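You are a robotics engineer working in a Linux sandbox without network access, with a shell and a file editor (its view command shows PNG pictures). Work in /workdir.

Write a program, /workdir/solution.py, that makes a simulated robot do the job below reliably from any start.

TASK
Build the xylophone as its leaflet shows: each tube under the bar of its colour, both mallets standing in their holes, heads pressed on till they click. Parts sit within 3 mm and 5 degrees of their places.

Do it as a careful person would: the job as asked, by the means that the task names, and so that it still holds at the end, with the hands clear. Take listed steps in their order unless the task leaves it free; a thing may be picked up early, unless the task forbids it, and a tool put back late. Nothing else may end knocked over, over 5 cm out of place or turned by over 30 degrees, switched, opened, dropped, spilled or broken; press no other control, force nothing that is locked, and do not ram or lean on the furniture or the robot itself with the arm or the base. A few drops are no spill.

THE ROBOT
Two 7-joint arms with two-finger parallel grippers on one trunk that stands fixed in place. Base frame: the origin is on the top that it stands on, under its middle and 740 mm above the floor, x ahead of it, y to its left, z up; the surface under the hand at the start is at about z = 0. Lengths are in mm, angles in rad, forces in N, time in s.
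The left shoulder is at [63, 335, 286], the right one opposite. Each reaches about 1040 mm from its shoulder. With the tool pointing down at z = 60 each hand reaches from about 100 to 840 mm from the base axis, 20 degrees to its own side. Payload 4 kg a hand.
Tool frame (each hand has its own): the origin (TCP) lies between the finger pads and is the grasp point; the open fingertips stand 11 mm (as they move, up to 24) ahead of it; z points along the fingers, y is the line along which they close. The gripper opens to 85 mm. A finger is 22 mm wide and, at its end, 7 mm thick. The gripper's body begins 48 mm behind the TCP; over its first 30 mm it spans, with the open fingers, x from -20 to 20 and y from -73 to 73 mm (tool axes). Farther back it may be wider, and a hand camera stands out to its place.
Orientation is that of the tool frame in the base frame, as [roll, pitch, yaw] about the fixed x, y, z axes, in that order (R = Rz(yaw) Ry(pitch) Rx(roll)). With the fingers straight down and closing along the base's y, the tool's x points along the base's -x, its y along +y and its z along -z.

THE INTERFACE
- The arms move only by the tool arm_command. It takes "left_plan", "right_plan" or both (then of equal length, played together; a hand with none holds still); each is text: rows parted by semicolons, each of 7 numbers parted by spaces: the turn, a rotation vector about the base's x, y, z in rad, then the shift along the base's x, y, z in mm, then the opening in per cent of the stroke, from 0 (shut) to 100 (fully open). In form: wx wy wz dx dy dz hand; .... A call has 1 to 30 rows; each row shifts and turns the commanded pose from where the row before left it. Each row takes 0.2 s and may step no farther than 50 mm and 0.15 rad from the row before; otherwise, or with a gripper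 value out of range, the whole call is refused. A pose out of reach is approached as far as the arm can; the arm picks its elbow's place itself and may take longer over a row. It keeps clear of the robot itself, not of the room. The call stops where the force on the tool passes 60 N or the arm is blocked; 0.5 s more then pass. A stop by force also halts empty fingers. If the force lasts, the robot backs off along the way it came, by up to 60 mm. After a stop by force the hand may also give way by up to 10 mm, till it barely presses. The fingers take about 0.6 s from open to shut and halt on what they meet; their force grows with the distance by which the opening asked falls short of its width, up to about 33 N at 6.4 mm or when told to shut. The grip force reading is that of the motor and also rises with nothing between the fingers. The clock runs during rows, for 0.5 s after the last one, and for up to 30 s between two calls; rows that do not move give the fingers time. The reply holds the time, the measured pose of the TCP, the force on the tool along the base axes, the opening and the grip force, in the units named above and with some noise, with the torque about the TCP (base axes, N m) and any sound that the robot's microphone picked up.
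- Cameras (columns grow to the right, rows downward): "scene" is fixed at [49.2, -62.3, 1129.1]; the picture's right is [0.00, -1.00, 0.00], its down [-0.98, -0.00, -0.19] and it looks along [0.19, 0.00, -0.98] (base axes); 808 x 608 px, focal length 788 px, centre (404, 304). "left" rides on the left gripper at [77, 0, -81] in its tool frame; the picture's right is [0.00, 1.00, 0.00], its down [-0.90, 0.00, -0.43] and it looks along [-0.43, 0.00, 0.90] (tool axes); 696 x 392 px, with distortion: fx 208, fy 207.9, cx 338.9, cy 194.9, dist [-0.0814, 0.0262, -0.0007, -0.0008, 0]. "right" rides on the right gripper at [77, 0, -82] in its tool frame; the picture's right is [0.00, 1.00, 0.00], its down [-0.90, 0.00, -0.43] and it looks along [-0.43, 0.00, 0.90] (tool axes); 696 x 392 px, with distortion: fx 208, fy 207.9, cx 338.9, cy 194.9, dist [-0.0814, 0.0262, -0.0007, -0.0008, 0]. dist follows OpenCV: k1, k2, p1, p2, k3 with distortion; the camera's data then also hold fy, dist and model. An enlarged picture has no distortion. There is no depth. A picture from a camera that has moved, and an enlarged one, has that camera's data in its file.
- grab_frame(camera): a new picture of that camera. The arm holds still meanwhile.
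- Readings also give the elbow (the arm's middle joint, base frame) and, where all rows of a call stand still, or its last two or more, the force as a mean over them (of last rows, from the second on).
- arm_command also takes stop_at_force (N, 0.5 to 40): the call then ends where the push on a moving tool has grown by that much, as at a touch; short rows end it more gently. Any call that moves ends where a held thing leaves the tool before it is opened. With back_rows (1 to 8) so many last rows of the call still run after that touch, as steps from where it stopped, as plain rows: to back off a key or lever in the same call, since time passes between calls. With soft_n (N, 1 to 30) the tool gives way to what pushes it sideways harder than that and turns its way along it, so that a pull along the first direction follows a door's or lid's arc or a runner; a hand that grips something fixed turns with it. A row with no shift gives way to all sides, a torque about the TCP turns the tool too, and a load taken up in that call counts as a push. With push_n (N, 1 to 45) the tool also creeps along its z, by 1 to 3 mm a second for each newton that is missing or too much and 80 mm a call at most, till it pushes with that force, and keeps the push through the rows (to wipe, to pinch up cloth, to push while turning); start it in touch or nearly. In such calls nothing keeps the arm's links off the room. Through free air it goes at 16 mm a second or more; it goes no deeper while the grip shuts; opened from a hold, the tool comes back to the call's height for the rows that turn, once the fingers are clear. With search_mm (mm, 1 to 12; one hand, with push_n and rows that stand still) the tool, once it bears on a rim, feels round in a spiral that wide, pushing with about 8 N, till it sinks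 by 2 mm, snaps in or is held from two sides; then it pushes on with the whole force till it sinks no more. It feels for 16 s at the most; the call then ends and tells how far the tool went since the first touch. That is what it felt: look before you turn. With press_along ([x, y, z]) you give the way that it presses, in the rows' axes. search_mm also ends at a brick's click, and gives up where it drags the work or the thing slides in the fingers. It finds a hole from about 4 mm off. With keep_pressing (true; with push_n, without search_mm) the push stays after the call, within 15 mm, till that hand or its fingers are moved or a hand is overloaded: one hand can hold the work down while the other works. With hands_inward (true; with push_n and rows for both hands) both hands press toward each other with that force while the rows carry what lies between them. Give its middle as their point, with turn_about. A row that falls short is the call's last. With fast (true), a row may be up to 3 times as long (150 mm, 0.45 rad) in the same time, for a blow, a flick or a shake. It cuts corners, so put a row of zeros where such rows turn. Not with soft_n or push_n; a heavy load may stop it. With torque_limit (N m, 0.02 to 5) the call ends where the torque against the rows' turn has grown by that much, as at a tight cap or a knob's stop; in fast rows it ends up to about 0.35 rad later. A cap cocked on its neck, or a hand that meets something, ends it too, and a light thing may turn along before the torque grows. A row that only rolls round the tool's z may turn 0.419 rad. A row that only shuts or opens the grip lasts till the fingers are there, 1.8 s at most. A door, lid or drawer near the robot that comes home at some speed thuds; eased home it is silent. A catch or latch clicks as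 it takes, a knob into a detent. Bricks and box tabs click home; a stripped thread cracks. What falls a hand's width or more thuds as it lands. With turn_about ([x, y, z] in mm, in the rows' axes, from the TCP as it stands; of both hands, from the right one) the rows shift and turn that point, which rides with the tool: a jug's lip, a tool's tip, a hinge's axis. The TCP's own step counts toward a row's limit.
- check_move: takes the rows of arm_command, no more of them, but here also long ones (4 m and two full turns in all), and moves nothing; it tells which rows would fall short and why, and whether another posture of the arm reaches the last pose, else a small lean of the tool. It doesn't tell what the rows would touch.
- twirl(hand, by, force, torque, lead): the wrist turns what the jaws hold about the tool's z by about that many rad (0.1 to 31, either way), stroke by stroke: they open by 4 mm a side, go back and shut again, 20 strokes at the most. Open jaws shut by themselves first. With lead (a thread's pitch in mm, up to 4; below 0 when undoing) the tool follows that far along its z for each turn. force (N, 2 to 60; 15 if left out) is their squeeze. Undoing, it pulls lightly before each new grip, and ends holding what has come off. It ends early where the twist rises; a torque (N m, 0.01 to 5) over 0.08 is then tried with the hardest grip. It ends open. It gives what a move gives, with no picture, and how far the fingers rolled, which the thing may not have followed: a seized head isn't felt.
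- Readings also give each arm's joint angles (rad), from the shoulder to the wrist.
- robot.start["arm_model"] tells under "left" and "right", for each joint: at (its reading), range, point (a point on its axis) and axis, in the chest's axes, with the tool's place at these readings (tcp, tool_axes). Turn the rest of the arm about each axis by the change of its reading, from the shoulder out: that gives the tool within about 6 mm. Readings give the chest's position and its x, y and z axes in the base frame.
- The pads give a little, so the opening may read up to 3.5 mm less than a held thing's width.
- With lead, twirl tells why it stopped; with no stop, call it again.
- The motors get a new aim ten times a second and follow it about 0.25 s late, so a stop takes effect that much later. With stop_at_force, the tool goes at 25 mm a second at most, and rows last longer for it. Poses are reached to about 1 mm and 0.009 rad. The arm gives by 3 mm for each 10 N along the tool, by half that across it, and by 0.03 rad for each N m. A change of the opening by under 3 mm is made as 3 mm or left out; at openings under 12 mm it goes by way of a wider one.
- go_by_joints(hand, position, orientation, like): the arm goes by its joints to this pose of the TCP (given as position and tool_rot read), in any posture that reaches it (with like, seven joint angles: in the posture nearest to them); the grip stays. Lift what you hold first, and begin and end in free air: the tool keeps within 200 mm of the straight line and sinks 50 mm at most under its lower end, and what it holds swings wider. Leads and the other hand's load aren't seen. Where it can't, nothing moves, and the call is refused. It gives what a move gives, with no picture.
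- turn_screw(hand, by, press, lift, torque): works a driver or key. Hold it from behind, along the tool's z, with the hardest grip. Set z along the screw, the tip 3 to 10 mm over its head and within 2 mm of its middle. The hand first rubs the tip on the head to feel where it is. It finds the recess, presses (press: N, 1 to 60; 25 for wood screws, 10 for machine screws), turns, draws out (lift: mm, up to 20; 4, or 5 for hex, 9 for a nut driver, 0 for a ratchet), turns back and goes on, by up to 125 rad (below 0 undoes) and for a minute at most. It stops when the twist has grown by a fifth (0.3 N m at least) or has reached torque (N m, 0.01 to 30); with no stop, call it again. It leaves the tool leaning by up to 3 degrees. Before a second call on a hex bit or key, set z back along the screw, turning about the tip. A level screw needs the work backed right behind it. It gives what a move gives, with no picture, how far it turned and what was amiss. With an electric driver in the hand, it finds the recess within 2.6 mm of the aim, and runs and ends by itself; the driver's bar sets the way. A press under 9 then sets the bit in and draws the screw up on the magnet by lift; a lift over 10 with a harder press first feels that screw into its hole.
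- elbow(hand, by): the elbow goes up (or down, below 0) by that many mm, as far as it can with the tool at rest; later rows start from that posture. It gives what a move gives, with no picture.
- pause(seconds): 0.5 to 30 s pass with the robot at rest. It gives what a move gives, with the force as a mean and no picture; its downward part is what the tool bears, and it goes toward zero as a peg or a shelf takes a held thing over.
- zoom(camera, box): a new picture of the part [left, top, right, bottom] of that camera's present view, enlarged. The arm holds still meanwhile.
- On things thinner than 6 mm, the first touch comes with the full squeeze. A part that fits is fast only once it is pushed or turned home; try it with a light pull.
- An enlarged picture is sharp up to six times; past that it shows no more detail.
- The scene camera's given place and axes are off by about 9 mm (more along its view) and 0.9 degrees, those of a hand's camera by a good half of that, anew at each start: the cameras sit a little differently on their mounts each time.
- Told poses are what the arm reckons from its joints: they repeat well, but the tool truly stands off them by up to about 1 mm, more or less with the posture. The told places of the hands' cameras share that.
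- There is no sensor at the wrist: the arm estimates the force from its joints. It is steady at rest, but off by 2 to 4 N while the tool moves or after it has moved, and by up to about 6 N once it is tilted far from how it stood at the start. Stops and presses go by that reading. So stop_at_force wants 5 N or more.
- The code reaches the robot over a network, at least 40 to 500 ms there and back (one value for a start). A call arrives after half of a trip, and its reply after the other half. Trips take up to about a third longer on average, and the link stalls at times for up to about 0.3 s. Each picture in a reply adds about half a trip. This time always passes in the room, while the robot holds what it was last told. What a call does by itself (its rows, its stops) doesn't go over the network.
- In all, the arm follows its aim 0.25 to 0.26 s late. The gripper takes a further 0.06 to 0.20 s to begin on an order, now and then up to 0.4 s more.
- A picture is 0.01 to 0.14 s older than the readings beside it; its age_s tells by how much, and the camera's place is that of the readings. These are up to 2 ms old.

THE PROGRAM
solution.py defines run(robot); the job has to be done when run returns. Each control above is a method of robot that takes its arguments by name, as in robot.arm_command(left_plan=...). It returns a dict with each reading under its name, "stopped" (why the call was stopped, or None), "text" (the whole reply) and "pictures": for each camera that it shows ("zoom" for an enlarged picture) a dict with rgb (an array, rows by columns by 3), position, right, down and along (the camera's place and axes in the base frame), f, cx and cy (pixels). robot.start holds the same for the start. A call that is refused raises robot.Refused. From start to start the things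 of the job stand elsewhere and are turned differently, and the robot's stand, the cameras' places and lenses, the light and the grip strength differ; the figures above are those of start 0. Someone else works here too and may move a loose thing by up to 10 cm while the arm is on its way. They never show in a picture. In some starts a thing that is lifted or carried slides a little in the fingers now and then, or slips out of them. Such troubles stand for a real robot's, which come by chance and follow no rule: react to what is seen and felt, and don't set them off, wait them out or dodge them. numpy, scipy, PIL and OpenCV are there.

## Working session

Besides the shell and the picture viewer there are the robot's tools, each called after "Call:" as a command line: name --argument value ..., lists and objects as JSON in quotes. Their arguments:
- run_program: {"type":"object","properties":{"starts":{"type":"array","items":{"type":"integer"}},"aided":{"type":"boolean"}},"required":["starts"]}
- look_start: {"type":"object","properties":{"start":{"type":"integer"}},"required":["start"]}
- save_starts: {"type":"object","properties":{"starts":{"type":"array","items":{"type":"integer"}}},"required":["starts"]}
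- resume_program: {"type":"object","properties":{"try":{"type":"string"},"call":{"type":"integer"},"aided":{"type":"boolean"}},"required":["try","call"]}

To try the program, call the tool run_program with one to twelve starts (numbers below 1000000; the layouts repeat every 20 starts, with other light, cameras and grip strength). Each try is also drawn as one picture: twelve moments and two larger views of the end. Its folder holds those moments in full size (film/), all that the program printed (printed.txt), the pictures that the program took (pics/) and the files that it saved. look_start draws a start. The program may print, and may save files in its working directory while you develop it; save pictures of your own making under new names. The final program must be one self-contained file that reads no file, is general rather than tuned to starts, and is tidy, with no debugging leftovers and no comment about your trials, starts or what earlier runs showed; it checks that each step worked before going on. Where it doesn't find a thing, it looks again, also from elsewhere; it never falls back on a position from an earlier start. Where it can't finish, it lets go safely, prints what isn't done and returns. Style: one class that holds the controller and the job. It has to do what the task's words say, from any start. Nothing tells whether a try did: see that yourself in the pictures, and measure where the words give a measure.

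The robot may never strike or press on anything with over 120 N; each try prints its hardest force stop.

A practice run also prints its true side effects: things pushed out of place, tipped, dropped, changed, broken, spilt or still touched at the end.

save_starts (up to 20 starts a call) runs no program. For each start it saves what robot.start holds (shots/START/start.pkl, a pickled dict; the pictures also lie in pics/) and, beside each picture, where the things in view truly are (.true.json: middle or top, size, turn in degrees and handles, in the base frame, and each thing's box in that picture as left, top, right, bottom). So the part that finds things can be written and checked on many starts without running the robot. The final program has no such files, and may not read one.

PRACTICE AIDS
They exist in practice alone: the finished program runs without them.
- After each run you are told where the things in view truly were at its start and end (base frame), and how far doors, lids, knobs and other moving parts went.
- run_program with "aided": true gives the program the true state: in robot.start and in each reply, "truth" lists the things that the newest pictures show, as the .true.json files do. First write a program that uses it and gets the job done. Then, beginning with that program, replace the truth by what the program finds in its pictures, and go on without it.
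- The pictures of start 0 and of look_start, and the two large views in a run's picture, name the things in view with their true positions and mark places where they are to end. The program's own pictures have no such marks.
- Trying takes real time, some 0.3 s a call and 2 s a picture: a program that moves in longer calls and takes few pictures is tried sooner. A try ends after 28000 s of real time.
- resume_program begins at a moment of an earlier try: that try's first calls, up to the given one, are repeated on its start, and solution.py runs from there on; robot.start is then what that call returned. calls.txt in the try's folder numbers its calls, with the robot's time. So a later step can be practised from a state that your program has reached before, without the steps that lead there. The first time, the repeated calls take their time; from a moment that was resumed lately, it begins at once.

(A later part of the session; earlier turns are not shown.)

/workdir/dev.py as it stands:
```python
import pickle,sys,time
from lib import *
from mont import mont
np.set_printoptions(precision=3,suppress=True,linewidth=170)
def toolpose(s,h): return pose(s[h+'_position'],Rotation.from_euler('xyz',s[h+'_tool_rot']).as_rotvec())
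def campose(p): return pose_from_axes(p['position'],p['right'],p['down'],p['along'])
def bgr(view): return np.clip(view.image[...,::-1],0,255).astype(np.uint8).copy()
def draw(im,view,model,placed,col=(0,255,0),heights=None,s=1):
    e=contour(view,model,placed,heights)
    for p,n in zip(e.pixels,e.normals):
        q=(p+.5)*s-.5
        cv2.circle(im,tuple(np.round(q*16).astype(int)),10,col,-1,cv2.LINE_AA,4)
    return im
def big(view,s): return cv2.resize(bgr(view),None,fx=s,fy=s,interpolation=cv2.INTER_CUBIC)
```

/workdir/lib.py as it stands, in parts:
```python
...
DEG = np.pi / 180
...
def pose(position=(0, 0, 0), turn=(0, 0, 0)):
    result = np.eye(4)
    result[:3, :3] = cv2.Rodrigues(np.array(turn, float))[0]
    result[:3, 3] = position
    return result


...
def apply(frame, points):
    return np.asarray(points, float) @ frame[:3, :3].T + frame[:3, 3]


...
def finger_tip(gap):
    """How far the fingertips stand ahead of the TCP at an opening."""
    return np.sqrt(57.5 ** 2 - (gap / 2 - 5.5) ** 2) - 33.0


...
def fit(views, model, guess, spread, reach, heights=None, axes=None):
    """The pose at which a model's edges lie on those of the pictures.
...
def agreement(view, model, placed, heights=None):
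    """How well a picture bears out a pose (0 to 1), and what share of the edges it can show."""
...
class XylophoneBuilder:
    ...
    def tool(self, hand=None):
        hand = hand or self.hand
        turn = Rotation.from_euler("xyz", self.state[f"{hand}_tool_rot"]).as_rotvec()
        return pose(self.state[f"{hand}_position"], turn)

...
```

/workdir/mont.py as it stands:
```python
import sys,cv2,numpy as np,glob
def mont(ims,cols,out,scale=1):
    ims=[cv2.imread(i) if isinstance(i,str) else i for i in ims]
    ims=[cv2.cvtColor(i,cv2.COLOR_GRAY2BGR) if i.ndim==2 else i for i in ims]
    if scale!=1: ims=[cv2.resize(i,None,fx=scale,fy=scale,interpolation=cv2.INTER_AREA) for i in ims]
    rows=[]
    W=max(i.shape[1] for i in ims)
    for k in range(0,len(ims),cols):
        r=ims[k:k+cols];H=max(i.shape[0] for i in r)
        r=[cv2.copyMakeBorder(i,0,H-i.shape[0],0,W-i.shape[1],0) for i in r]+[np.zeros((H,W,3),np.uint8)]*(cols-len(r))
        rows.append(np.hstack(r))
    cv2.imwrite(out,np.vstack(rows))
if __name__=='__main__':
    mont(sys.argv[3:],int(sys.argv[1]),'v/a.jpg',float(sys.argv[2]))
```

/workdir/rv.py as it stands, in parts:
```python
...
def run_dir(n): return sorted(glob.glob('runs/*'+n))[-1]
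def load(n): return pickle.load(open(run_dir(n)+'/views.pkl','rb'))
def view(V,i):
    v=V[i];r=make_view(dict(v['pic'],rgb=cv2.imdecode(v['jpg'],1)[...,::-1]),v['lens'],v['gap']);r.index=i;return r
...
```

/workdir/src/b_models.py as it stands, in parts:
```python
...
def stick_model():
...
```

```bash
cd /workdir && cat harness.py build.sh lg.sh vw.py rv.py ed.py t5.py; ls runs runs/012_start127
```

```text
# ======== development harness
import pickle as _pk, time as _time, traceback as _tb, functools as _ft
np.set_printoptions(precision=3,suppress=True,linewidth=200)
_LOG=open('log.txt','w'); _VIEWS=[]; _SNAPS=[]; _FITS=[]; _J=[None]; _depth=[0]
def _log(*a): print('%6.1f'%_J[0].state['clock'],' '*_depth[0],*a,file=_LOG,flush=True)
def _fmt(a):
    if isinstance(a,Record) and hasattr(a,'model'): return a.model.name
    if isinstance(a,Record) and hasattr(a,'image'): return 'view%d'%a.index
    if isinstance(a,Record): return '{'+' '.join('%s=%s'%(k,_fmt(v)) for k,v in vars(a).items() if k!='spin')+'}'
    if isinstance(a,np.ndarray) and a.shape==(4,4):
        t,s=tilt_and_spin(a) if a[2,2]<-.05 else (a[:3,2],0); return '<%.1f %.1f %.1f|%d %d>'%(*a[:3,3],s/DEG,np.linalg.norm(t)/DEG)
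    if isinstance(a,np.ndarray): return str(a) if a.size<10 else 'arr'
    if isinstance(a,(list,tuple)): return '['+','.join(map(_fmt,a[:14]))+']'
    if isinstance(a,float): return '%.2f'%a
    return str(a)
def _trace(name):
    f=getattr(XylophoneBuilder,name,None)
    if f is None: return
    def g(self,*a,**k):
        _log('>',name,*map(_fmt,a));_depth[0]+=1
        if name in('plan','insert'): _SNAPS.append(_pk.dumps({k:v for k,v in vars(self).items() if k not in('robot','state')}|{'clock':self.state['clock'],'state':{k:v for k,v in self.state.items() if k not in('pictures','truth')},'arg':a}))
        try: r=f(self,*a,**k)
        except Exception as e: _log('!!',name,repr(e)[:200]);raise
        finally: _depth[0]-=1
        if r is not None: _log('<',name,_fmt(r))
        return r
    setattr(XylophoneBuilder,name,g)
for _n in 'install take insert plan travel go_by_joints calibrate check_seat find_parts find_frame survey enter put_down press search let_go inspect unseat'.split(): _trace(_n)
_make_view=make_view
def make_view(picture,lens,gap):
    v=_make_view(picture,lens,gap);v.index=len(_VIEWS)
    _VIEWS.append(dict(jpg=cv2.imencode('.jpg',picture['rgb'][...,::-1],[1,97])[1],pic={k:x for k,x in picture.items() if k!='rgb'},lens=lens,gap=gap,hand=_J[0].hand,clock=_J[0].state['clock']));return v
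_fit=fit
def fit(views,model,guess,spread,reach,heights=None,axes=None):
    r=_fit(views,model,guess,spread,reach,heights,axes)
    who=_tb.extract_stack(limit=2)[0].name
    if who not in('sightings','find_frame','find_leaflet','<listcomp>') and views:
        v=views[-1];e=contour(v,model,r,heights);_FITS.append((v.index,who,model.kind,getattr(model,'colour',''),guess,r,e.pixels))
        p=middle_of(model,r) if model.kind!='frame' else r[:3,3];d=difference(guess,r)
        _log('fit',who,model.kind,'view%d'%v.index,'at',r[:3,3].round(1),'d',d[:3].round(3),d[3:].round(1),'agree %.2f %.2f'%agreement(v,model,r,heights))
    return r
_mc=mount_correction
def mount_correction(*a):
    r=_mc(*a);_log('mount',difference(np.eye(4),r[0]),r[1]);return r
class _Robot:
    def __init__(s,r): s.r=r;s.start=r.start;s.Refused=r.Refused;s.n=0;s.truth={}
    def __getattr__(s,n):
        def call(**k):
            s.n+=1
            r=getattr(s.r,n)(**k);h=_J[0].hand
            for t in r.get('truth') or []:
                if isinstance(t,dict) and 'centre' in t and ('tube' in t['name'] or 'bar' in t['name'] or 'xylophone f' in t['name'] or 'mallet' in t['name']):
                    key=(t['name'],tuple(t['centre']),t.get('tilt'))
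                    if key not in s.truth and s.n>8 and n=='zoom': _log('   TRUE',t['name'],t['centre'],t.get('yaw'),t.get('tilt'))
                    if n=='zoom': s.truth[key]=1
            if h+'_position' in r and n!='zoom':
                x=[l for l in r['text'].split('\n') if l and not l.startswith(('left','right','chest','clock'))]
                _log('#%d'%s.n,n[:3],h[0],len(k.get(h+'_plan','').split(';')),{a:b for a,b in k.items() if not a.endswith('plan') and n=='arm_command'} or '',r[h+'_position'],'F',r[h+'_wrist_force'],'gap',r[h+'_finger_gap'],'q',*['%.1f'%a for a in r[h+'_joint angles']],' | '.join(x).replace("the force on the tool changed by as much as was asked; the commanded pose now lies on the row's line, as far along as the tool got",'')[:300])
            if n=='check_move' and 'every row' not in r['text']: _log('check',r['text'][:400].replace('\n',' | '))
            return r
        return call
def run(robot):
    t0=_time.time();j=XylophoneBuilder(_Robot(robot));_J[0]=j
    try: j.build()
    except Exception: _tb.print_exc(file=_LOG);print('CRASH',_tb.format_exc()[-300:])
    _log('end',_time.time()-t0,_time.process_time(),len(_VIEWS))
    _pk.dump((_VIEWS,_FITS),open('views.pkl','wb'));_pk.dump(_SNAPS,open('snaps.pkl','wb'))
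#!/bin/bash
cd /workdir; cat src/*.py > lib.py
if [ "$1" = final ]; then cp lib.py solution.py; else cat lib.py harness.py > solution.py; fi
#!/bin/bash
# lg.sh run_dir pattern lines
awk -v p="$2" '$0~p{f=1} f' runs/*$1/log.txt | grep -v "> feel\|< feel\|> settle\|> find_parts\|> plan\|> take\|> install\|!! install\|!! take" | sed 's/  */ /g; s/, / /g' | cut -c1-${4:-200} | head -${3:-50}
"""python vw.py run_dir idx... : montage of logged views with fitted edges"""
import sys,pickle,cv2,numpy as np
from mont import mont
def load(d): return pickle.load(open(d+'/views.pkl','rb'))
if __name__=='__main__':
    import glob
    d=glob.glob('runs/*'+sys.argv[1])[-1] if not sys.argv[1].startswith('runs') else sys.argv[1]
    V,F=load(d);ims=[];args=sys.argv[2:];raw='raw' in args;big='big' in args
    for i in [int(a) for a in args if a.lstrip('-').isdigit()]:
        i%=len(V);im=cv2.imdecode(V[i]['jpg'],1)
        if big: im=cv2.resize(im,None,fx=2,fy=2,interpolation=cv2.INTER_CUBIC)
        s=2 if big else 1
        for k,f in enumerate([f for f in F if f[0]==i]):
            if raw: break
            for p in f[6]: cv2.circle(im,tuple(np.round(((p+.5)*s-.5)*16).astype(int)),12,[(0,255,0),(255,0,255),(0,255,255),(255,255,0)][k%4],-1,cv2.LINE_AA,4)
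        cv2.putText(im,str(i),(5,20),0,.7,(0,0,255),2);ims.append(im)
    mont(ims,1 if big else 2,'v/a.jpg')
from dev import *
import glob,types
def run_dir(n): return sorted(glob.glob('runs/*'+n))[-1]
def load(n): return pickle.load(open(run_dir(n)+'/views.pkl','rb'))
def view(V,i):
    v=V[i];r=make_view(dict(v['pic'],rgb=cv2.imdecode(v['jpg'],1)[...,::-1]),v['lens'],v['gap']);r.index=i;return r
def model_of(kind,colour):
    return FRAME if kind=='frame' else [p.model for s in kit() for p in s if p.model.kind==kind and p.model.colour==colour][0]
def snap(n,clock):
    S=[pickle.loads(s) for s in pickle.load(open(run_dir(n)+'/snaps.pkl','rb'))]
    s=min(S,key=lambda s:abs(s['clock']-clock));j=XylophoneBuilder.__new__(XylophoneBuilder);vars(j).update(s);return j
def sub(f,a,b):
    s=open(f).read();assert a in s,(f,a);open(f,'w').write(s.replace(a,b,1))
def between(f,a,b,new):
    s=open(f).read();i=s.index(a);j=s.index(b,i) if b else len(s);open(f,'w').write(s[:i]+new+s[j:])
G,M,C,H,S,P,J=['src/'+n+'.py' for n in 'a_geometry b_models c_vision d_map d_search e_paths f_job'.split()]
from t2 import *
from truth import things
FR={0:(378,-110),1:(378,-10),2:(378,-10),3:(328,-410),4:(328,40),5:(378,-10),6:(378,-110),7:(328,-60),8:(328,-310),9:(378,-110),10:(378,-10),11:(328,-360),12:(378,-110),13:(378,-10),14:(228,-460),15:(328,-60),16:(378,-360),17:(378,-10),18:(328,-360),19:(378,-10)}
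def tname(m): return {'tube':f'{m.colour} resonator tube','bar':f'{m.colour}-dot bar','stick':'mallet stick','head':'mallet head'}[m.kind]
def job(i):
    j=XylophoneBuilder(Record(start=pickle.load(open(f'shots/{i}/start.pkl','rb'))));T=things(i)
    fr=[t['centre'][:2] for t in T if t['name']=='xylophone frame'];j.frame=pose((*(fr[0] if fr else FR[i]),0))
    lf=[t for t in T if t['name']=='xylophone leaflet']
    j.leaflet=pose((*lf[0]['centre'][:2],0),(lf[0]['yaw']+90)*DEG*UP)@pose((-96.5,0,0)) if lf else j.frame@pose((130,0,0))
    for l in j.lenses.values(): l.sure=True
    for p in j.parts:
        t=[t for t in T if t['name']==tname(p.model)][0];T.remove(t);c=np.array(t['centre'][:2]+[0]);y=(t['yaw']+90)*DEG
        p.pose=pose(c+19*UP,y*UP)@pose(turn=(0,90*DEG,0))@pose((0,0,-85)) if p.model.kind=='stick' else pose(c,y*UP)
    j.find_rest();return j
if __name__=='__main__':
  for i in map(int,sys.argv[1:]):
    j=job(i);out=[];t0=time.time()
    for p in j.parts:
        pl=j.plan(p);n=p.model.colour[0]+p.model.kind[0]
        if pl is None: out.append(n+' NONE')
        else:
            j.hand=pl.hand;tilt=np.linalg.norm(tilt_and_spin(pl.take.tool)[0])/DEG
            out.append('%s %s%.1f'%(n,pl.hand[0],pl.cost)+(' t%d'%round(tilt) if tilt>1 and p.model.kind!='stick' else '')+(' d%d'%pl.seating.drop if pl.seating.drop else ''))
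        p.pose=j.seat(p);p.seated=True
    print(i,'; '.join(out),round(time.time()-t0))
runs:
002_start1
003_start0
004_start0
005_start2
006_start0
007_start0
008_start14
008_start18
008_start3
008_start4
008_start6
008_start9
009_start100
009_start101
009_start102
009_start103
009_start104
009_start105
009_start106
009_start107
009_start108
009_start109
010_start120
010_start124
010_start126
010_start127
011_start120
011_start124
011_start126
011_start127
012_start120
012_start124
012_start126
012_start127

runs/012_start127:
calls.txt
film
film.png
log.txt
pics
printed.txt
snaps.pkl
solution.py
views.pkl
```

```bash
cd /workdir && ./lg.sh 012_start120 "insert mallet stick" 110 220
```

```text
 410.8 > insert mallet stick
 410.8 > travel <422.5 -218.5 240.4|30 45>
 410.8 #288 arm r 30 [415.6 -262.6 221.8] F [1.8 -2.1 0.4] gap 6.8 q 0.0 0.8 -0.5 1.3 0.3 1.9 -0.8 
 417.6 #289 arm r 10 [422.9 -218.4 240.9] F [0.3 1.5 0.4] gap 6.8 q 0.1 0.9 -0.7 1.1 0.4 2.1 -0.2 
 420.2 TRUE mallet stick [412.0 -225.0 218.0] 135.0 0
 420.2 fit measure_grip stick view77 at [ 411.2 -225.3 131.4] d [0.002 0.001 0. ] [-0. 0. 0.] agree 0.89 0.58
 420.2 fit measure_grip stick view77 at [ 410.5 -225.7 131.3] d [-0.003 0.008 -0. ] [-0.7 -0.4 -0.1] agree 0.91 0.58
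 420.2 fit follow_frame frame view77 at [ 376.8 -109.2 0.1] d [-0. -0. -0.005] [-0.4 1.7 0. ] agree 0.89 0.10
 420.2 #291 arm r 3 [421.3 -216.7 203.4] F [1.7 1.1 1.8] gap 6.8 q 0.1 0.9 -0.7 1.2 0.4 2.0 -0.2 
 421.7 TRUE mallet stick [411.0 -224.0 181.0] 135.0 1
 421.7 fit measure_grip stick view78 at [ 409.7 -223.6 93.5] d [0.001 0. 0. ] [-0. 0. -0.] agree 0.91 0.58
 421.7 fit measure_grip stick view78 at [ 408.4 -224.3 93.6] d [-0.007 0.014 -0. ] [-1.3 -0.7 0.1] agree 0.89 0.58
 421.7 fit follow_frame frame view78 at [ 377.7 -109.2 0.1] d [0. 0. 0.001] [ 0.9 -0.1 -0. ] agree 0.95 0.09
 421.7 > enter mallet stick <422.1 -217.0 185.8|30 43>
 421.7 #293 arm r 2 [422.0 -217.2 189.9] F [1.1 2.4 2.3] gap 6.8 q 0.1 1.0 -0.7 1.2 0.4 1.9 -0.2 
 423.0 #294 arm r 6 {'stop_at_force': 8.0} [422.0 -217.1 183.9] F [1.1 1.0 3.2] gap 6.8 q 0.1 1.0 -0.7 1.2 0.4 1.9 -0.2 stopped in row 6 (right hand): 
 424.9 #295 arm r 2 [422.1 -217.1 189.8] F [-0.7 -0.9 0.2] gap 6.8 q 0.1 1.0 -0.7 1.2 0.4 1.9 -0.2 
 425.9 #296 arm r 2 [421.2 -218.0 189.6] F [-0.2 0.3 0.9] gap 6.8 q 0.1 0.9 -0.7 1.2 0.4 1.9 -0.2 
 426.9 #297 arm r 2 [420.3 -217.7 190.4] F [0.3 0.1 2.4] gap 6.8 q 0.1 0.9 -0.7 1.2 0.4 1.9 -0.2 
 427.9 #298 arm r 6 {'stop_at_force': 8.0} [419.8 -218.2 178.2] F [0.4 2.0 4.0] gap 6.8 q 0.1 1.0 -0.7 1.2 0.4 1.9 -0.2 
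 429.6 < enter True
 429.6 #299 arm r 8 {'stop_at_force': 8.0} [420.4 -218.1 141.3] F [0.5 -0.1 2.9] gap 6.8 q 0.1 1.0 -0.6 1.3 0.4 1.8 -0.2 
 431.8 #300 arm r 1 [420.3 -217.9 141.5] F [0.5 -0.5 3.7] gap 12.8 q 0.1 1.0 -0.6 1.3 0.4 1.8 -0.2 
 433.3 #301 arm r 4 [419.9 -218.1 166.5] F [0.0 1.9 -1.0] gap 12.8 q 0.1 1.0 -0.7 1.2 0.4 1.9 -0.2 
 434.7 #302 arm r 4 [420.4 -217.8 237.1] F [0.9 1.7 0.9] gap 12.8 q 0.1 0.9 -0.7 1.2 0.4 2.0 -0.2 
 436.1 > check_seat mallet stick
 436.1 TRUE mallet stick [411.0 -224.0 116.0] 135.0 0
 436.1 fit follow_frame frame view79 at [ 377.5 -109.4 0.1] d [ 0. 0. -0.003] [-0.1 -0.2 -0. ] agree 0.90 0.10
 436.1 fit check_seat stick view79 at [ 410.2 -223.5 30.7] d [ 0.001 0.002 -0. ] [ 0.1 0.7 -0.4] agree 0.77 0.64
 436.1 < check_seat [[0.77,0.64],[ 0.001 0.002 -0. 0.074 0.696 -0.377]]
 436.1 < plan {hand=right take={tool=<391.8 -464.4 32.8|176 44> gap=27.00 cost=0.69} seating={tool=<349.6 -211.2 139.8|75 45> drop=0 cost=0.02} cost=1.05}
 436.1 > travel <391.8 -464.4 152.8|176 44>
 436.1 #305 arm r 30 [392.8 -456.4 154.4] F [2.7 1.7 1.4] gap 85.1 q -0.0 0.9 0.4 1.4 -0.0 1.7 -2.7 
 443.7 #306 arm r 3 [391.9 -463.9 152.1] F [1.0 1.7 2.1] gap 85.1 q -0.0 0.9 0.4 1.4 -0.1 1.7 -2.7 
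 444.9 < find_parts [mallet stick]
 444.9 < plan {hand=right take={tool=<391.7 -463.9 32.8|176 44> gap=27.00 cost=0.69} seating={tool=<349.6 -211.2 139.8|75 45> drop=0 cost=0.02} cost=1.05}
 444.9 #308 arm r 6 [391.2 -463.8 62.6] F [0.7 2.1 0.6] gap 27.2 q -0.0 1.0 0.4 1.4 -0.1 1.5 -2.7 
 447.2 fit confirm stick view81 at [ 281.9 -458. 19. ] d [0. 0. 0.002] [-1.2 -0.4 -0. ] agree 0.89 0.87
 447.2 #310 arm r 8 {'stop_at_force': 8.0} [390.6 -464.0 32.7] F [1.1 0.6 2.6] gap 27.2 q -0.0 1.1 0.4 1.4 -0.1 1.5 -2.8 
 449.6 fit confirm stick view82 at [ 281.4 -457.9 19. ] d [ 0. 0. -0.002] [-0.5 0.1 0. ] agree 0.81 0.67
 449.6 #312 arm r 1 [390.6 -464.0 32.6] F [1.3 1.7 3.0] gap 6.8 q -0.0 1.1 0.4 1.4 -0.1 1.5 -2.8 
 450.9 #313 arm r 4 [390.3 -464.3 72.2] F [0.3 2.1 0.5] gap 6.8 q -0.0 1.0 0.4 1.4 -0.1 1.5 -2.7 
 452.3 > insert mallet stick
 452.3 > travel <349.5 -211.4 240.5|75 45>
 452.3 #315 arm r 30 [359.0 -285.1 226.3] F [1.3 1.0 1.2] gap 6.8 q 0.1 0.5 -0.5 1.7 0.4 1.6 -0.7 
 459.1 #316 arm r 13 [349.8 -211.7 240.9] F [1.5 -0.1 2.8] gap 6.8 q 0.3 0.7 -0.8 1.6 0.6 1.8 0.1 
 462.3 TRUE mallet stick [347.0 -224.0 218.0] 157.0 1
 462.3 fit measure_grip stick view83 at [ 346.9 -224.7 131.3] d [-0.001 -0.003 -0. ] [ 0.5 -0.1 0. ] agree 0.84 0.58
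 462.3 fit measure_grip stick view83 at [ 346.5 -225.9 131.3] d [-0.012 -0. -0. ] [ 0.1 -1.4 0. ] agree 0.91 0.56
 462.3 fit follow_frame frame view83 at [ 377.3 -109.1 0.1] d [ 0. -0. -0.002] [-0.2 0.3 -0. ] agree 1.00 0.04
 462.3 #318 arm r 3 [348.4 -210.9 203.5] F [1.8 0.6 1.2] gap 6.8 q 0.3 0.7 -0.8 1.7 0.6 1.8 0.0 
 463.8 TRUE mallet stick [345.0 -223.0 181.0] 157.0 1
 463.8 fit measure_grip stick view84 at [ 344.9 -223.8 93.4] d [0. 0.001 0. ] [-0. 0. -0.] agree 0.87 0.58
 463.8 fit measure_grip stick view84 at [ 343.9 -227.6 94.1] d [-0.035 0.011 0. ] [-1.1 -3.7 0.7] agree 0.90 0.57
 463.8 fit follow_frame frame view84 at [ 377.5 -108.7 0. ] d [ 0. 0. -0.] [ 0.1 0.4 -0. ] agree 0.99 0.04
 463.8 > enter mallet stick <349.1 -210.7 185.5|75 42>
 463.8 #320 arm r 2 [348.8 -210.8 189.6] F [-0.1 1.3 3.4] gap 6.8 q 0.3 0.8 -0.8 1.7 0.6 1.7 0.0 
 465.2 #321 arm r 6 {'stop_at_force': 8.0} [349.6 -210.7 184.2] F [0.5 1.0 3.3] gap 6.8 q 0.3 0.8 -0.8 1.7 0.6 1.7 0.0 stopped in row 6 (right hand): 
 467.0 #322 arm r 2 [349.2 -210.3 189.5] F [0.9 0.9 -0.4] gap 6.8 q 0.3 0.8 -0.8 1.7 0.6 1.7 0.0 
 468.0 #323 arm r 2 [347.7 -212.0 189.5] F [1.6 1.4 0.9] gap 6.8 q 0.3 0.7 -0.8 1.7 0.6 1.7 0.0 
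 469.0 #324 arm r 2 [348.7 -212.8 189.3] F [1.1 2.0 1.6] gap 6.8 q 0.3 0.7 -0.8 1.7 0.6 1.7 0.0 
 470.0 #325 arm r 6 {'stop_at_force': 8.0} [349.0 -212.9 184.0] F [1.2 0.4 3.5] gap 6.8 q 0.3 0.8 -0.8 1.7 0.6 1.7 0.0 stopped in row 6 (right hand): 
 471.8 #326 arm r 2 [348.2 -212.8 189.5] F [0.2 0.7 -0.1] gap 6.8 q 0.3 0.7 -0.8 1.7 0.6 1.7 0.0 
 472.8 #327 arm r 2 [349.5 -208.7 189.2] F [0.9 -0.3 1.6] gap 6.8 q 0.3 0.8 -0.8 1.7 0.6 1.7 0.0 
 473.7 #328 arm r 6 {'stop_at_force': 8.0} [349.6 -208.6 184.2] F [2.0 -1.0 2.4] gap 6.8 q 0.3 0.8 -0.8 1.7 0.6 1.7 0.0 stopped in row 6 (right hand): 
 475.6 #329 arm r 2 [349.3 -208.9 190.1] F [0.0 1.1 0.1] gap 6.8 q 0.3 0.7 -0.8 1.7 0.6 1.7 0.0 
 476.6 #330 arm r 2 [348.0 -214.8 189.7] F [1.8 0.7 2.2] gap 6.8 q 0.3 0.7 -0.8 1.7 0.6 1.7 0.0 
 477.6 #331 arm r 6 {'stop_at_force': 8.0} [348.0 -215.0 183.6] F [0.3 1.4 2.9] gap 6.8 q 0.3 0.8 -0.8 1.7 0.6 1.7 0.0 stopped in row 6 (right hand): 
 479.4 #332 arm r 2 [347.9 -215.2 189.4] F [0.7 1.8 2.2] gap 6.8 q 0.3 0.7 -0.8 1.7 0.6 1.7 0.0 
 480.4 #333 arm r 2 [349.4 -206.8 189.3] F [0.0 0.3 1.3] gap 6.8 q 0.3 0.7 -0.8 1.7 0.6 1.7 0.0 
 481.3 #334 arm r 2 [349.9 -206.3 189.3] F [0.4 0.5 1.3] gap 6.8 q 0.3 0.7 -0.8 1.7 0.6 1.7 0.0 
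 482.3 #335 arm r 2 [349.9 -206.5 189.5] F [0.5 0.4 1.5] gap 6.8 q 0.3 0.7 -0.8 1.7 0.6 1.7 0.0 
 483.3 #336 arm r 2 [349.9 -206.4 189.3] F [0.2 1.8 1.0] gap 6.8 q 0.3 0.8 -0.8 1.7 0.6 1.7 0.0 
 484.3 #337 arm r 6 {'stop_at_force': 8.0} [350.1 -205.9 184.1] F [1.5 0.7 2.1] gap 6.8 q 0.3 0.8 -0.7 1.7 0.6 1.7 0.0 stopped in row 6 (right hand): 
 486.3 #338 arm r 2 [349.9 -206.1 189.4] F [0.7 2.4 0.7] gap 6.8 q 0.3 0.8 -0.8 1.7 0.6 1.7 0.0 
 487.2 #339 arm r 2 [350.9 -211.9 189.6] F [-0.1 1.2 3.0] gap 6.8 q 0.3 0.7 -0.8 1.7 0.6 1.7 0.0 
 488.2 #340 arm r 2 [350.8 -211.8 189.4] F [0.0 1.2 3.0] gap 6.8 q 0.3 0.7 -0.7 1.7 0.6 1.7 0.0 
 489.2 #341 arm r 6 {'stop_at_force': 8.0} [350.9 -211.4 184.1] F [0.7 0.1 3.8] gap 6.8 q 0.3 0.8 -0.7 1.7 0.6 1.7 0.0 stopped in row 6 (right hand): 
 491.1 #342 arm r 2 [350.8 -211.3 190.4] F [0.9 0.3 0.6] gap 6.8 q 0.3 0.7 -0.7 1.7 0.6 1.7 0.0 
 492.0 #343 arm r 2 [347.5 -210.7 189.2] F [2.8 1.4 0.9] gap 6.8 q 0.3 0.7 -0.7 1.7 0.6 1.7 0.0 
 493.0 #344 arm r 6 {'stop_at_force': 8.0} [347.3 -210.3 184.0] F [1.9 1.1 2.5] gap 6.8 q 0.3 0.7 -0.7 1.7 0.6 1.7 0.0 stopped in row 6 (right hand): 
 494.9 #345 arm r 2 [347.6 -210.3 190.0] F [0.6 2.0 0.2] gap 6.8 q 0.3 0.7 -0.7 1.7 0.6 1.7 0.0 
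 495.8 < enter False
 495.8 #346 arm r 2 [348.9 -211.1 203.4] F [1.4 1.3 0.8] gap 6.8 q 0.3 0.7 -0.7 1.7 0.6 1.7 0.1 
 496.8 TRUE mallet stick [346.0 -222.0 180.0] 155.0 4
 496.8 fit measure_grip stick view85 at [ 345.2 -223.7 93.8] d [0.002 0.006 0. ] [-0.6 0.2 -0. ] agree 0.91 0.58
 496.8 fit measure_grip stick view85 at [ 345.6 -222.1 93.4] d [0.016 0.002 0. ] [-0.2 1.7 -0.4] agree 0.90 0.59
 496.8 fit follow_frame frame view85 at [ 377.7 -108.8 0. ] d [ 0. 0. -0.] [ 0.3 -0.1 -0. ] agree 0.96 0.05
 496.8 > enter mallet stick <349.2 -210.7 185.7|75 43>
 496.8 #348 arm r 2 [348.9 -210.5 189.4] F [1.1 -0.1 0.9] gap 6.8 q 0.3 0.7 -0.7 1.7 0.6 1.7 0.0 
 498.1 #349 arm r 6 {'stop_at_force': 8.0} [349.0 -210.4 183.8] F [0.0 0.4 4.6] gap 6.8 q 0.3 0.8 -0.7 1.7 0.6 1.7 0.0 stopped in row 6 (right hand): 
 499.9 #350 arm r 2 [348.7 -210.7 189.7] F [1.3 1.4 0.4] gap 6.8 q 0.3 0.7 -0.7 1.7 0.6 1.7 0.0 
 500.9 #351 arm r 2 [349.0 -213.1 189.3] F [1.6 2.4 0.8] gap 6.8 q 0.3 0.7 -0.7 1.7 0.6 1.7 0.0 
 501.9 #352 arm r 2 [348.9 -213.0 189.3] F [1.7 2.5 0.8] gap 6.8 q 0.3 0.7 -0.7 1.7 0.6 1.7 0.0 
 502.8 #353 arm r 2 [349.0 -213.1 190.4] F [0.6 0.9 0.6] gap 6.8 q 0.3 0.7 -0.7 1.7 0.6 1.7 0.0 
 503.8 #354 arm r 6 {'stop_at_force': 8.0} [349.0 -213.0 183.9] F [0.7 0.9 5.0] gap 6.8 q 0.3 0.7 -0.7 1.7 0.6 1.7 0.0 stopped in row 6 (right hand): 
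 505.6 #355 arm r 2 [349.1 -213.0 189.9] F [2.4 0.8 0.4] gap 6.8 q 0.3 0.7 -0.7 1.7 0.6 1.7 0.0 
 506.6 #356 arm r 2 [349.4 -208.6 189.5] F [2.7 1.4 0.6] gap 6.8 q 0.3 0.7 -0.7 1.7 0.6 1.7 0.0 
 507.6 #357 arm r 2 [349.4 -208.7 189.7] F [2.6 1.4 0.7] gap 6.8 q 0.3 0.7 -0.7 1.7 0.6 1.7 0.0 
 508.6 #358 arm r 2 [349.3 -208.8 189.8] F [1.6 0.5 1.3] gap 6.8 q 0.3 0.7 -0.7 1.7 0.6 1.7 0.0 
 509.6 #359 arm r 6 {'stop_at_force': 8.0} [349.4 -208.0 184.0] F [1.3 0.5 3.5] gap 6.8 q 0.3 0.8 -0.7 1.7 0.6 1.7 0.0 stopped in row 6 (right hand): 
 511.4 #360 arm r 2 [349.6 -208.2 190.2] F [1.6 0.8 1.7] gap 6.8 q 0.3 0.7 -0.7 1.7 0.6 1.7 0.0 
 512.3 #361 arm r 2 [348.7 -214.7 189.8] F [2.2 0.3 2.1] gap 6.8 q 0.3 0.7 -0.7 1.7 0.6 1.7 0.0 
 513.3 #362 arm r 6 {'stop_at_force': 8.0} [348.8 -215.3 179.1] F [1.0 -1.6 0.9] gap 6.8 q 0.3 0.8 -0.7 1.7 0.6 1.7 0.0 
 515.1 < enter True
 515.1 #363 arm r 8 {'stop_at_force': 8.0} [348.5 -215.0 140.4] F [1.1 0.7 2.3] gap 6.8 q 0.3 0.8 -0.7 1.7 0.7 1.6 -0.0 
 517.3 #364 arm r 1 [348.3 -215.1 140.9] F [1.6 1.0 2.3] gap 12.8 q 0.3 0.8 -0.7 1.7 0.7 1.6 -0.0 
 518.3 #365 arm r 4 [348.7 -214.9 165.9] F [1.0 0.2 1.2] gap 12.8 q 0.3 0.8 -0.7 1.7 0.6 1.6 0.0 
 519.6 #366 arm r 4 [348.5 -215.2 236.0] F [1.6 1.2 1.2] gap 12.8 q 0.3 0.7 -0.7 1.6 0.6 1.8 0.1 
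 521.0 > check_seat mallet stick
```

```bash
cd /workdir && python vw.py 012_start120 82 83 84 85 && grep -h -A8 '"mallet stick"' shots/0/pics/*scene*.true.json | head -40; cat truth.py | head -30
```

```text
{"time_s": 0.0, "things": [{"name": "red resonator tube", "centre": [317.0, -357.0, 37.0], "size": [30.0, 30.0, 75.0], "yaw": -146.0, "tilt": 0, "foot_top_z": [0.0, 75.0], "box": [588, 252, 620, 283]}, {"name": "red-dot bar", "centre": [351.0, 202.0, 6.0], "size": [28.0, 190.0, 12.0], "yaw": -90.0, "tilt": 0, "foot_top_z": [0.0, 12.0], "box": [201, 190, 228, 318]}, {"name": "orange resonator tube", "centre": [182.0, -164.0, 33.0], "size": [30.0, 30.0, 66.0], "yaw": 13.0, "tilt": 0, "foot_top_z": [0.0, 66.0], "box": [458, 351, 482, 376]}, {"name": "orange-dot bar", "centre": [404.0, 72.0, 6.0], "size": [28.0, 179.0, 12.0], "yaw": -80.0, "tilt": 0, "foot_top_z": [0.0, 12.0], "box": [286, 159, 323, 278]}, {"name": "yellow resonator tube", "centre": [277.0, -203.0, 29.0], "size": [30.0, 30.0, 58.0], "yaw": 1.0, "tilt": 0, "foot_top_z": [0.0, 58.0], "box": [484, 283, 507, 310]}, {"name": "yellow-dot bar", "centre": [501.0, 320.0, 6.0], "size": [28.0, 168.0, 12.0], "yaw": -74.0, "tilt": 0, "foot_top_z": [0.0, 12.0], "box": [118, 103, 163, 212]}, {"name": "green resonator tube", "centre": [205.0, -76.0, 24.0], "size": [30.0, 30.0, 48.0], "yaw": -167.0, "tilt": 0, "foot_top_z": [0.0, 48.0], "box": [395, 336, 416, 360]}, {"name": "green-dot bar", "centre": [342.0, 150.0, 6.0], "size": [28.0, 157.0, 12.0], "yaw": -95.0, "tilt": 0, "foot_top_z": [0.0, 12.0], "box": [233, 206, 266, 313]}, {"name": "blue resonator tube", "centre": [480.0, -178.0, 21.0], "size": [30.0, 30.0, 42.0], "yaw": 116.0, "tilt": 0, "foot_top_z": [0.0, 42.0], "box": [463, 151, 484, 176]}, {"name": "blue-dot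 bar", "centre": [398.0, 249.0, 6.0], "size": [28.0, 146.0, 12.0], "yaw": -89.0, "tilt": 0, "foot_top_z": [0.0, 12.0], "box": [172, 174, 196, 272]}, {"name": "mallet stick", "centre": [371.0, -416.0, 19.0], "size": [11.0, 11.0, 170.0], "yaw": -93.0, "tilt": 90, "foot_top_z": [13.0, 26.0], "box": [633, 180, 642, 293]}, {"name": "mallet stick", "centre": [368.0, -464.0, 19.0], "size": [11.0, 11.0, 170.0], "yaw": -94.0, "tilt": 90, "foot_top_z": [13.0, 26.0], "box": [667, 182, 675, 295]}, {"name": "mallet head", "centre": [412.0, -296.0, 12.0], "size": [25.0, 25.0, 23.0], "yaw": -75.0, "tilt": 0, "foot_top_z": [0.0, 23.0], "box": [544, 201, 563, 221]}, {"name": "mallet head", "centre": [488.0, -481.0, 12.0], "size": [25.0, 25.0, 23.0], "yaw": -35.0, "tilt": 0, "foot_top_z": [0.0, 23.0], "box": [663, 152, 684, 172]}, {"name": "xylophone frame", "centre": [378.0, -110.0, 57.0], "size": [270.0, 130.0, 113.0], "yaw": -90.0, "tilt": 0, "foot_top_z": [0.0, 113.0], "box": [331, 175, 528, 278]}, {"name": "xylophone leaflet", "centre": [615.0, -120.0, 133.0], "size": [420.0, 193.0, 265.0], "yaw": -91.0, "tilt": 0, "foot_top_z": [0.0, 265.0], "box": [286, 0, 602, 147]}]}
import json,pickle
def things(i):
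    seen=set();out=[]
    for c in ['scene','left','right']:
        for t in json.load(open(f'shots/{i}/pics/000_{c}.true.json'))['things']:
            k=(t['name'],tuple(t.get('centre',t.get('top',[0]))))
            if k in seen: continue
            seen.add(k); out.append(t)
    return out
if __name__=='__main__':
  for i in range(20):
    print('---',i)
    s=pickle.load(open(f'shots/{i}/start.pkl','rb'))
    print(s['left_position'],s['right_position'],s['pictures']['scene']['position'],s['pictures']['scene']['f'], s['left_tool_rot'],s['right_tool_rot'])
    out=[]
    for t in things(i):
        if 'yaw' not in t: out.append(t['name']); continue
        out.append('%s %d,%d/%d'%(t['name'].replace(' resonator tube','T').replace('-dot bar','B').replace('mallet ','').replace('xylophone ',''),*t['centre'][:2],t['yaw']))
    print('; '.join(out))
```

View /workdir/v/a.jpg

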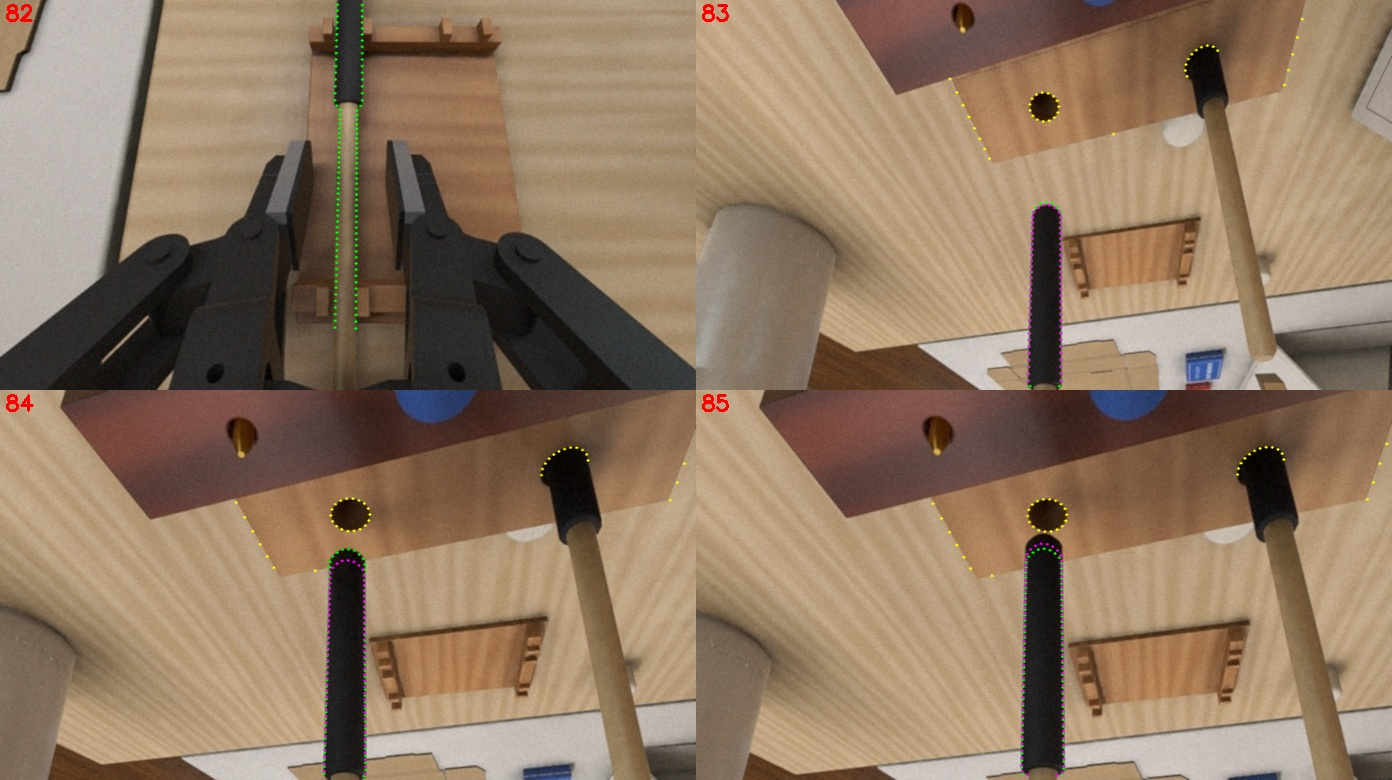

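```bash
cd /workdir && cat > t10.py <<'E'
from rv import *
import re
for run in sys.argv[1:]:
    V,F=load(run);log=open(run_dir(run)+'/log.txt').read().split('\n')
    done=set()
    for f in F:
        if f[1]=='measure_grip' and f[2]=='stick' and f[0] not in done:
            done.add(f[0]);v=view(V,f[0]);out=[]
            k=[i for i,l in enumerate(log) if 'view%d '%f[0] in l][0];tr=[l.split('stick')[1] for l in log[k-3:k] if 'TRUE mallet stick' in l]
            for col in('black','dark',None):
                m=stick_model();m.solids[0].colour=col
                axes=v.tool@pose((0,0,finger_tip(7)-6))
                r=fit([v],m,f[4],(0.01,0.06,0.01,2,.7,2),8,axes=axes)
                out.append('%s %s %s %.2f'%(col,apply(r,(0,0,85)).round(1),(r[:2,2]/DEG).round(1),agreement(v,m,r)[0]))
            print(f[0],tr,*out,sep=' | ')
E
python t10.py 012_start120 012_start124 012_start126 012_start127; ./lg.sh 012_start127 "insert mallet head" 45 260
```

```text
77 | [' [412.0, -225.0, 218.0] 135.0 0'] | black [ 410.8 -225.2  216.3] [0.2 0.3] 0.83 | dark [ 410.8 -225.3  216.4] [0.1 0.2] 0.96 | None [ 410.8 -225.2  216.5] [0.  0.2] 1.00
78 | [' [411.0, -224.0, 181.0] 135.0 1'] | black [ 409.2 -224.   178.4] [1.5 0.7] 0.85 | dark [ 409.8 -223.7  178.7] [-0.2 -0.2] 1.00 | None [ 409.8 -223.7  178.7] [-0.1 -0.2] 1.00
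83 | [' [347.0, -224.0, 218.0] 157.0 1'] | black [ 346.1 -225.1  216.3] [-0.3  0.6] 0.81 | dark [ 346.2 -225.1  216.3] [-0.3  0.6] 1.00 | None [ 346.2 -225.1  216.3] [-0.2  0.6] 1.00
84 | [' [345.0, -223.0, 181.0] 157.0 1'] | black [ 344.6 -224.3  178.4] [0.2 1.4] 0.82 | dark [ 344.7 -223.8  178.6] [-0.2 -0.1] 1.00 | None [ 344.7 -223.8  178.6] [-0.2 -0.1] 1.00
85 | [' [346.0, -222.0, 180.0] 155.0 4'] | black [ 345.5 -223.8  178. ] [0.3 0.2] 0.87 | dark [ 345.8 -222.8  178.9] [-0.7 -3.3] 1.00 | None [ 345.6 -223.5  178.3] [ 0.  -0.9] 0.95
77 | [' [411.0, -296.0, 19.0] -95.0 90', ' [361.0, -75.0, 215.0] -175.0 0'] | black [361.  -76.1 215.6] [0.1 0.3] 0.90 | dark [361.  -76.1 215.6] [0.1 0.3] 1.00 | None [361.  -76.1 215.6] [0.  0.3] 1.00
78 | [' [360.0, -74.0, 179.0] -175.0 0'] | black [360.2 -75.4 178.7] [-0.2  0.1] 0.91 | dark [360.2 -75.3 178.5] [-0.2  0.1] 1.00 | None [360.2 -75.3 178.5] [-0.2  0.1] 1.00
83 | [' [295.0, -75.0, 215.0] -125.0 0'] | black [295.8 -75.6 215.3] [-0.3  0.1] 0.85 | dark [295.8 -75.6 215.4] [-0.2  0. ] 1.00 | None [295.8 -75.6 215.4] [-0.2  0. ] 0.99
84 | [' [295.0, -75.0, 179.0] -125.0 0'] | black [295.7 -75.8 179. ] [ 0. -0.] 0.86 | dark [295.7 -75.8 179. ] [ 0. -0.] 1.00 | None [295.7 -75.8 179. ] [ 0. -0.] 1.00
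79 | [' [433.0, -430.0, 19.0] -82.0 90', ' [411.0, -224.0, 217.0] 140.0 0'] | black [ 410.8 -223.8  216.3] [0.3 0.4] 0.77 | dark [ 410.8 -223.8  216.3] [0.3 0.4] 0.95 | None [ 410.8 -223.8  216.3] [0.3 0.4] 0.94
80 | [' [410.0, -224.0, 179.0] 140.0 0'] | black [ 409.  -224.6  179.4] [0.8 1.4] 0.80 | dark [ 409.4 -223.9  178.8] [0.1 0.2] 1.00 | None [ 409.4 -223.9  178.8] [0.1 0.2] 1.00
85 | [' [346.0, -224.0, 217.0] 175.0 0'] | black [ 345.7 -223.6  216.2] [0.  0.1] 0.78 | dark [ 345.7 -223.6  216.2] [0.  0.1] 1.00 | None [ 345.7 -223.6  216.2] [0.  0.1] 1.00
86 | [' [346.0, -224.0, 179.0] 175.0 0'] | black [ 345.6 -224.6  178.2] [0.5 1.8] 0.86 | dark [ 345.8 -223.8  178.6] [0.1 0.1] 1.00 | None [ 345.8 -223.8  178.6] [0.1 0.1] 1.00
77 | [' [361.0, -176.0, 217.0] 108.0 1'] | black [ 360.8 -176.6  215.5] [1.1 0.7] 0.90 | dark [ 360.8 -176.6  215.5] [1.1 0.7] 1.00 | None [ 360.8 -176.6  215.5] [1.1 0.7] 1.00
78 | [' [361.0, -175.0, 181.0] 108.0 1'] | black [ 360.4 -175.9  179.4] [1.3 1. ] 0.89 | dark [ 361.1 -175.6  178.9] [0.  0.2] 1.00 | None [ 361.1 -175.6  179.1] [-0.1  0.2] 1.00
83 | [' [296.0, -175.0, 218.0] 178.0 2'] | black [ 296.2 -176.4  216.6] [0.4 1.9] 0.80 | dark [ 296.2 -176.4  216.6] [0.4 1.9] 1.00 | None [ 296.2 -176.4  216.6] [0.4 1.9] 1.00
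84 | [' [297.0, -174.0, 180.0] 179.0 0'] | black [ 296.5 -175.   178.6] [0.4 2.1] 0.88 | dark [ 296.7 -174.4  179. ] [-0.2  0.1] 1.00 | None [ 296.7 -174.4  179. ] [-0.2  0.1] 1.00
 577.5 > insert mallet head
 577.5 > travel <359.8 -174.4 289.2|-45 0>
 577.5 #348 arm l 18 [359.6 -173.9 289.4] F [0.3 -0.6 -2.4] gap 24.8 q 0.9 0.7 -0.2 0.9 0.2 1.6 -0.3 
 582.2 TRUE mallet head [360.0 -173.0 268.0] 135.0 0
 582.2 fit measure_grip head view89 at [ 359.8 -175.3 256.2] d [ 0. -0. 0.] [-0. -0. 0.] agree 0.56 0.56
 582.2 fit measure_grip head view89 at [ 359.5 -174.9 257. ] d [0.013 0.013 0. ] [-0.3 0.4 0.8] agree 0.63 0.47
 582.2 fit follow_frame frame view89 at [326.8 -61.6 -0.1] d [ 0. -0. 0.003] [-0.6 -2.1 -0. ] agree 0.77 0.10
 582.2 fit follow_stick stick view89 at [ 359.6 -176.5 30.9] d [-0.004 0.001 -0. ] [ 0.1 -0. 0. ] agree 0.71 0.62
 582.2 #350 arm l 3 [359.9 -175.1 263.9] F [1.6 0.1 -2.0] gap 24.8 q 0.9 0.7 -0.2 0.9 0.2 1.5 -0.3 
 584.1 TRUE mallet head [360.0 -175.0 242.0] 135.0 0
 584.1 fit measure_grip head view90 at [ 359.8 -177.2 230.6] d [-0. 0. 0.] [-0.4 -0.4 0. ] agree 0.54 0.54
 584.1 fit measure_grip head view90 at [ 359.8 -176.3 231.3] d [ 0.01 0.011 -0. ] [-0.3 0.5 0.7] agree 0.59 0.47
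 584.1 fit follow_frame frame view90 at [327.1 -61.8 -0.1] d [ 0. -0. -0.] [ 0.2 -0.1 -0. ] agree 0.82 0.07
 584.1 fit follow_stick stick view90 at [ 360. -176.5 30.9] d [ 0.001 -0.002 0. ] [0.2 0.1 0. ] agree 0.79 0.58
 584.1 > enter mallet head <360.2 -175.6 234.2|-44 0>
 584.1 #352 arm l 3 [360.4 -175.1 238.6] F [-0.1 -0.3 -2.2] gap 24.8 q 0.9 0.7 -0.2 1.0 0.2 1.4 -0.3 
 586.0 #353 arm l 6 {'stop_at_force': 8.0} [360.6 -175.8 229.4] F [-0.2 -1.9 1.6] gap 24.8 q 0.9 0.7 -0.2 1.0 0.2 1.4 -0.3 
 587.9 #354 arm l 2 [360.4 -175.6 234.6] F [-0.1 0.0 -2.7] gap 24.8 q 0.9 0.7 -0.2 1.0 0.2 1.4 -0.3 
 589.1 #355 arm l 2 [358.5 -173.5 237.9] F [1.0 -1.0 -2.9] gap 24.8 q 0.9 0.7 -0.2 1.0 0.2 1.4 -0.3 
 590.2 #356 arm l 6 {'stop_at_force': 8.0} [358.5 -174.0 233.9] F [0.5 0.3 -1.4] gap 24.8 q 0.9 0.7 -0.2 1.1 0.2 1.4 -0.3 stopped in row 6 (left hand): 
 592.4 #357 arm l 2 [358.6 -173.8 239.5] F [0.3 0.8 -3.1] gap 24.8 q 0.9 0.7 -0.2 1.0 0.2 1.4 -0.4 
 593.5 #358 arm l 2 [361.6 -176.7 237.3] F [0.0 0.7 -2.4] gap 24.8 q 0.9 0.8 -0.2 1.0 0.2 1.4 -0.3 
 594.7 #359 arm l 6 {'stop_at_force': 8.0} [361.4 -176.8 228.8] F [1.0 -0.5 1.6] gap 24.8 q 0.9 0.8 -0.2 1.0 0.2 1.4 -0.3 
 596.6 < enter True
 596.6 #360 arm l 15 {'push_n': 28 'press_along': [0 0 -1]} [364.0 -181.2 213.6] F [-0.4 -1.2 27.6] gap 24.8 q 0.9 0.8 -0.2 1.1 0.2 1.3 -0.4 heard: snap
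 600.4 #361 arm l 1 [363.9 -180.9 214.1] F [-0.2 0.0 -1.2] gap 31.2 q 0.9 0.7 -0.2 1.1 0.2 1.3 -0.4 
 602.9 #362 arm l 4 [361.6 -176.5 216.1] F [0.6 -0.2 -3.3] gap 31.2 q 0.9 0.8 -0.2 1.0 0.2 1.4 -0.3 
 604.5 !! insert RuntimeError('the left hand did not get there')
 604.5 < plan {hand=left take={tool=<359.8 -176.6 220.0|-119 0> gap=45.00 cost=0.25} seating={tool=<359.8 -176.6 220.0|-119 0> drop=0 cost=0.25} cost=0.50}
 604.5 > travel <359.8 -176.6 340.0|-119 0>
 604.5 #364 arm l 15 [359.3 -176.4 339.7] F [2.0 -1.0 -3.8] gap 85.2 q 0.9 0.8 -0.5 0.7 0.3 1.7 0.9 
 609.5 TRUE mallet stick [362.0 -175.0 116.0] 107.0 2
 609.5 TRUE mallet head [364.0 -177.0 199.0] 135.0 1
 609.5 < find_parts []
 609.5 > survey
 609.5 #366 arm l 1 [359.3 -176.4 339.6] F [1.9 -1.1 -3.8] gap 85.2 q 0.9 0.8 -0.5 0.7 0.3 1.7 0.9 
 611.0 > travel <330.0 380.0 390.0|0 12>
 611.0 #368 arm l 25 [329.3 379.9 389.8] F [-0.5 0.6 -4.1] gap 85.2 q -0.1 0.1 0.0 1.6 0.0 1.7 0.2 
 617.0 > travel <400.0 380.0 390.0|0 14>
 617.0 #371 arm l 7 [399.9 379.7 389.9] F [0.5 -2.1 -1.9] gap 85.2 q -0.1 -0.1 0.1 1.7 -0.0 1.3 0.2 
 619.8 > travel <400.0 60.0 390.0|0 14>
 619.8 #374 arm l 11 [400.1 59.7 389.7] F [0.4 -0.3 -3.1] gap 85.2 q 0.4 0.2 -0.5 1.5 0.3 1.4 -0.9 
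 623.5 > travel <330.0 60.0 390.0|0 12>
 623.5 #377 arm l 7 [329.6 60.4 389.5] F [1.1 0.6 -3.7] gap 85.2 q 0.3 0.3 -0.5 1.3 0.0 1.7 -0.8 
 626.3 > travel <150.0 650.0 400.0|74 0>
```

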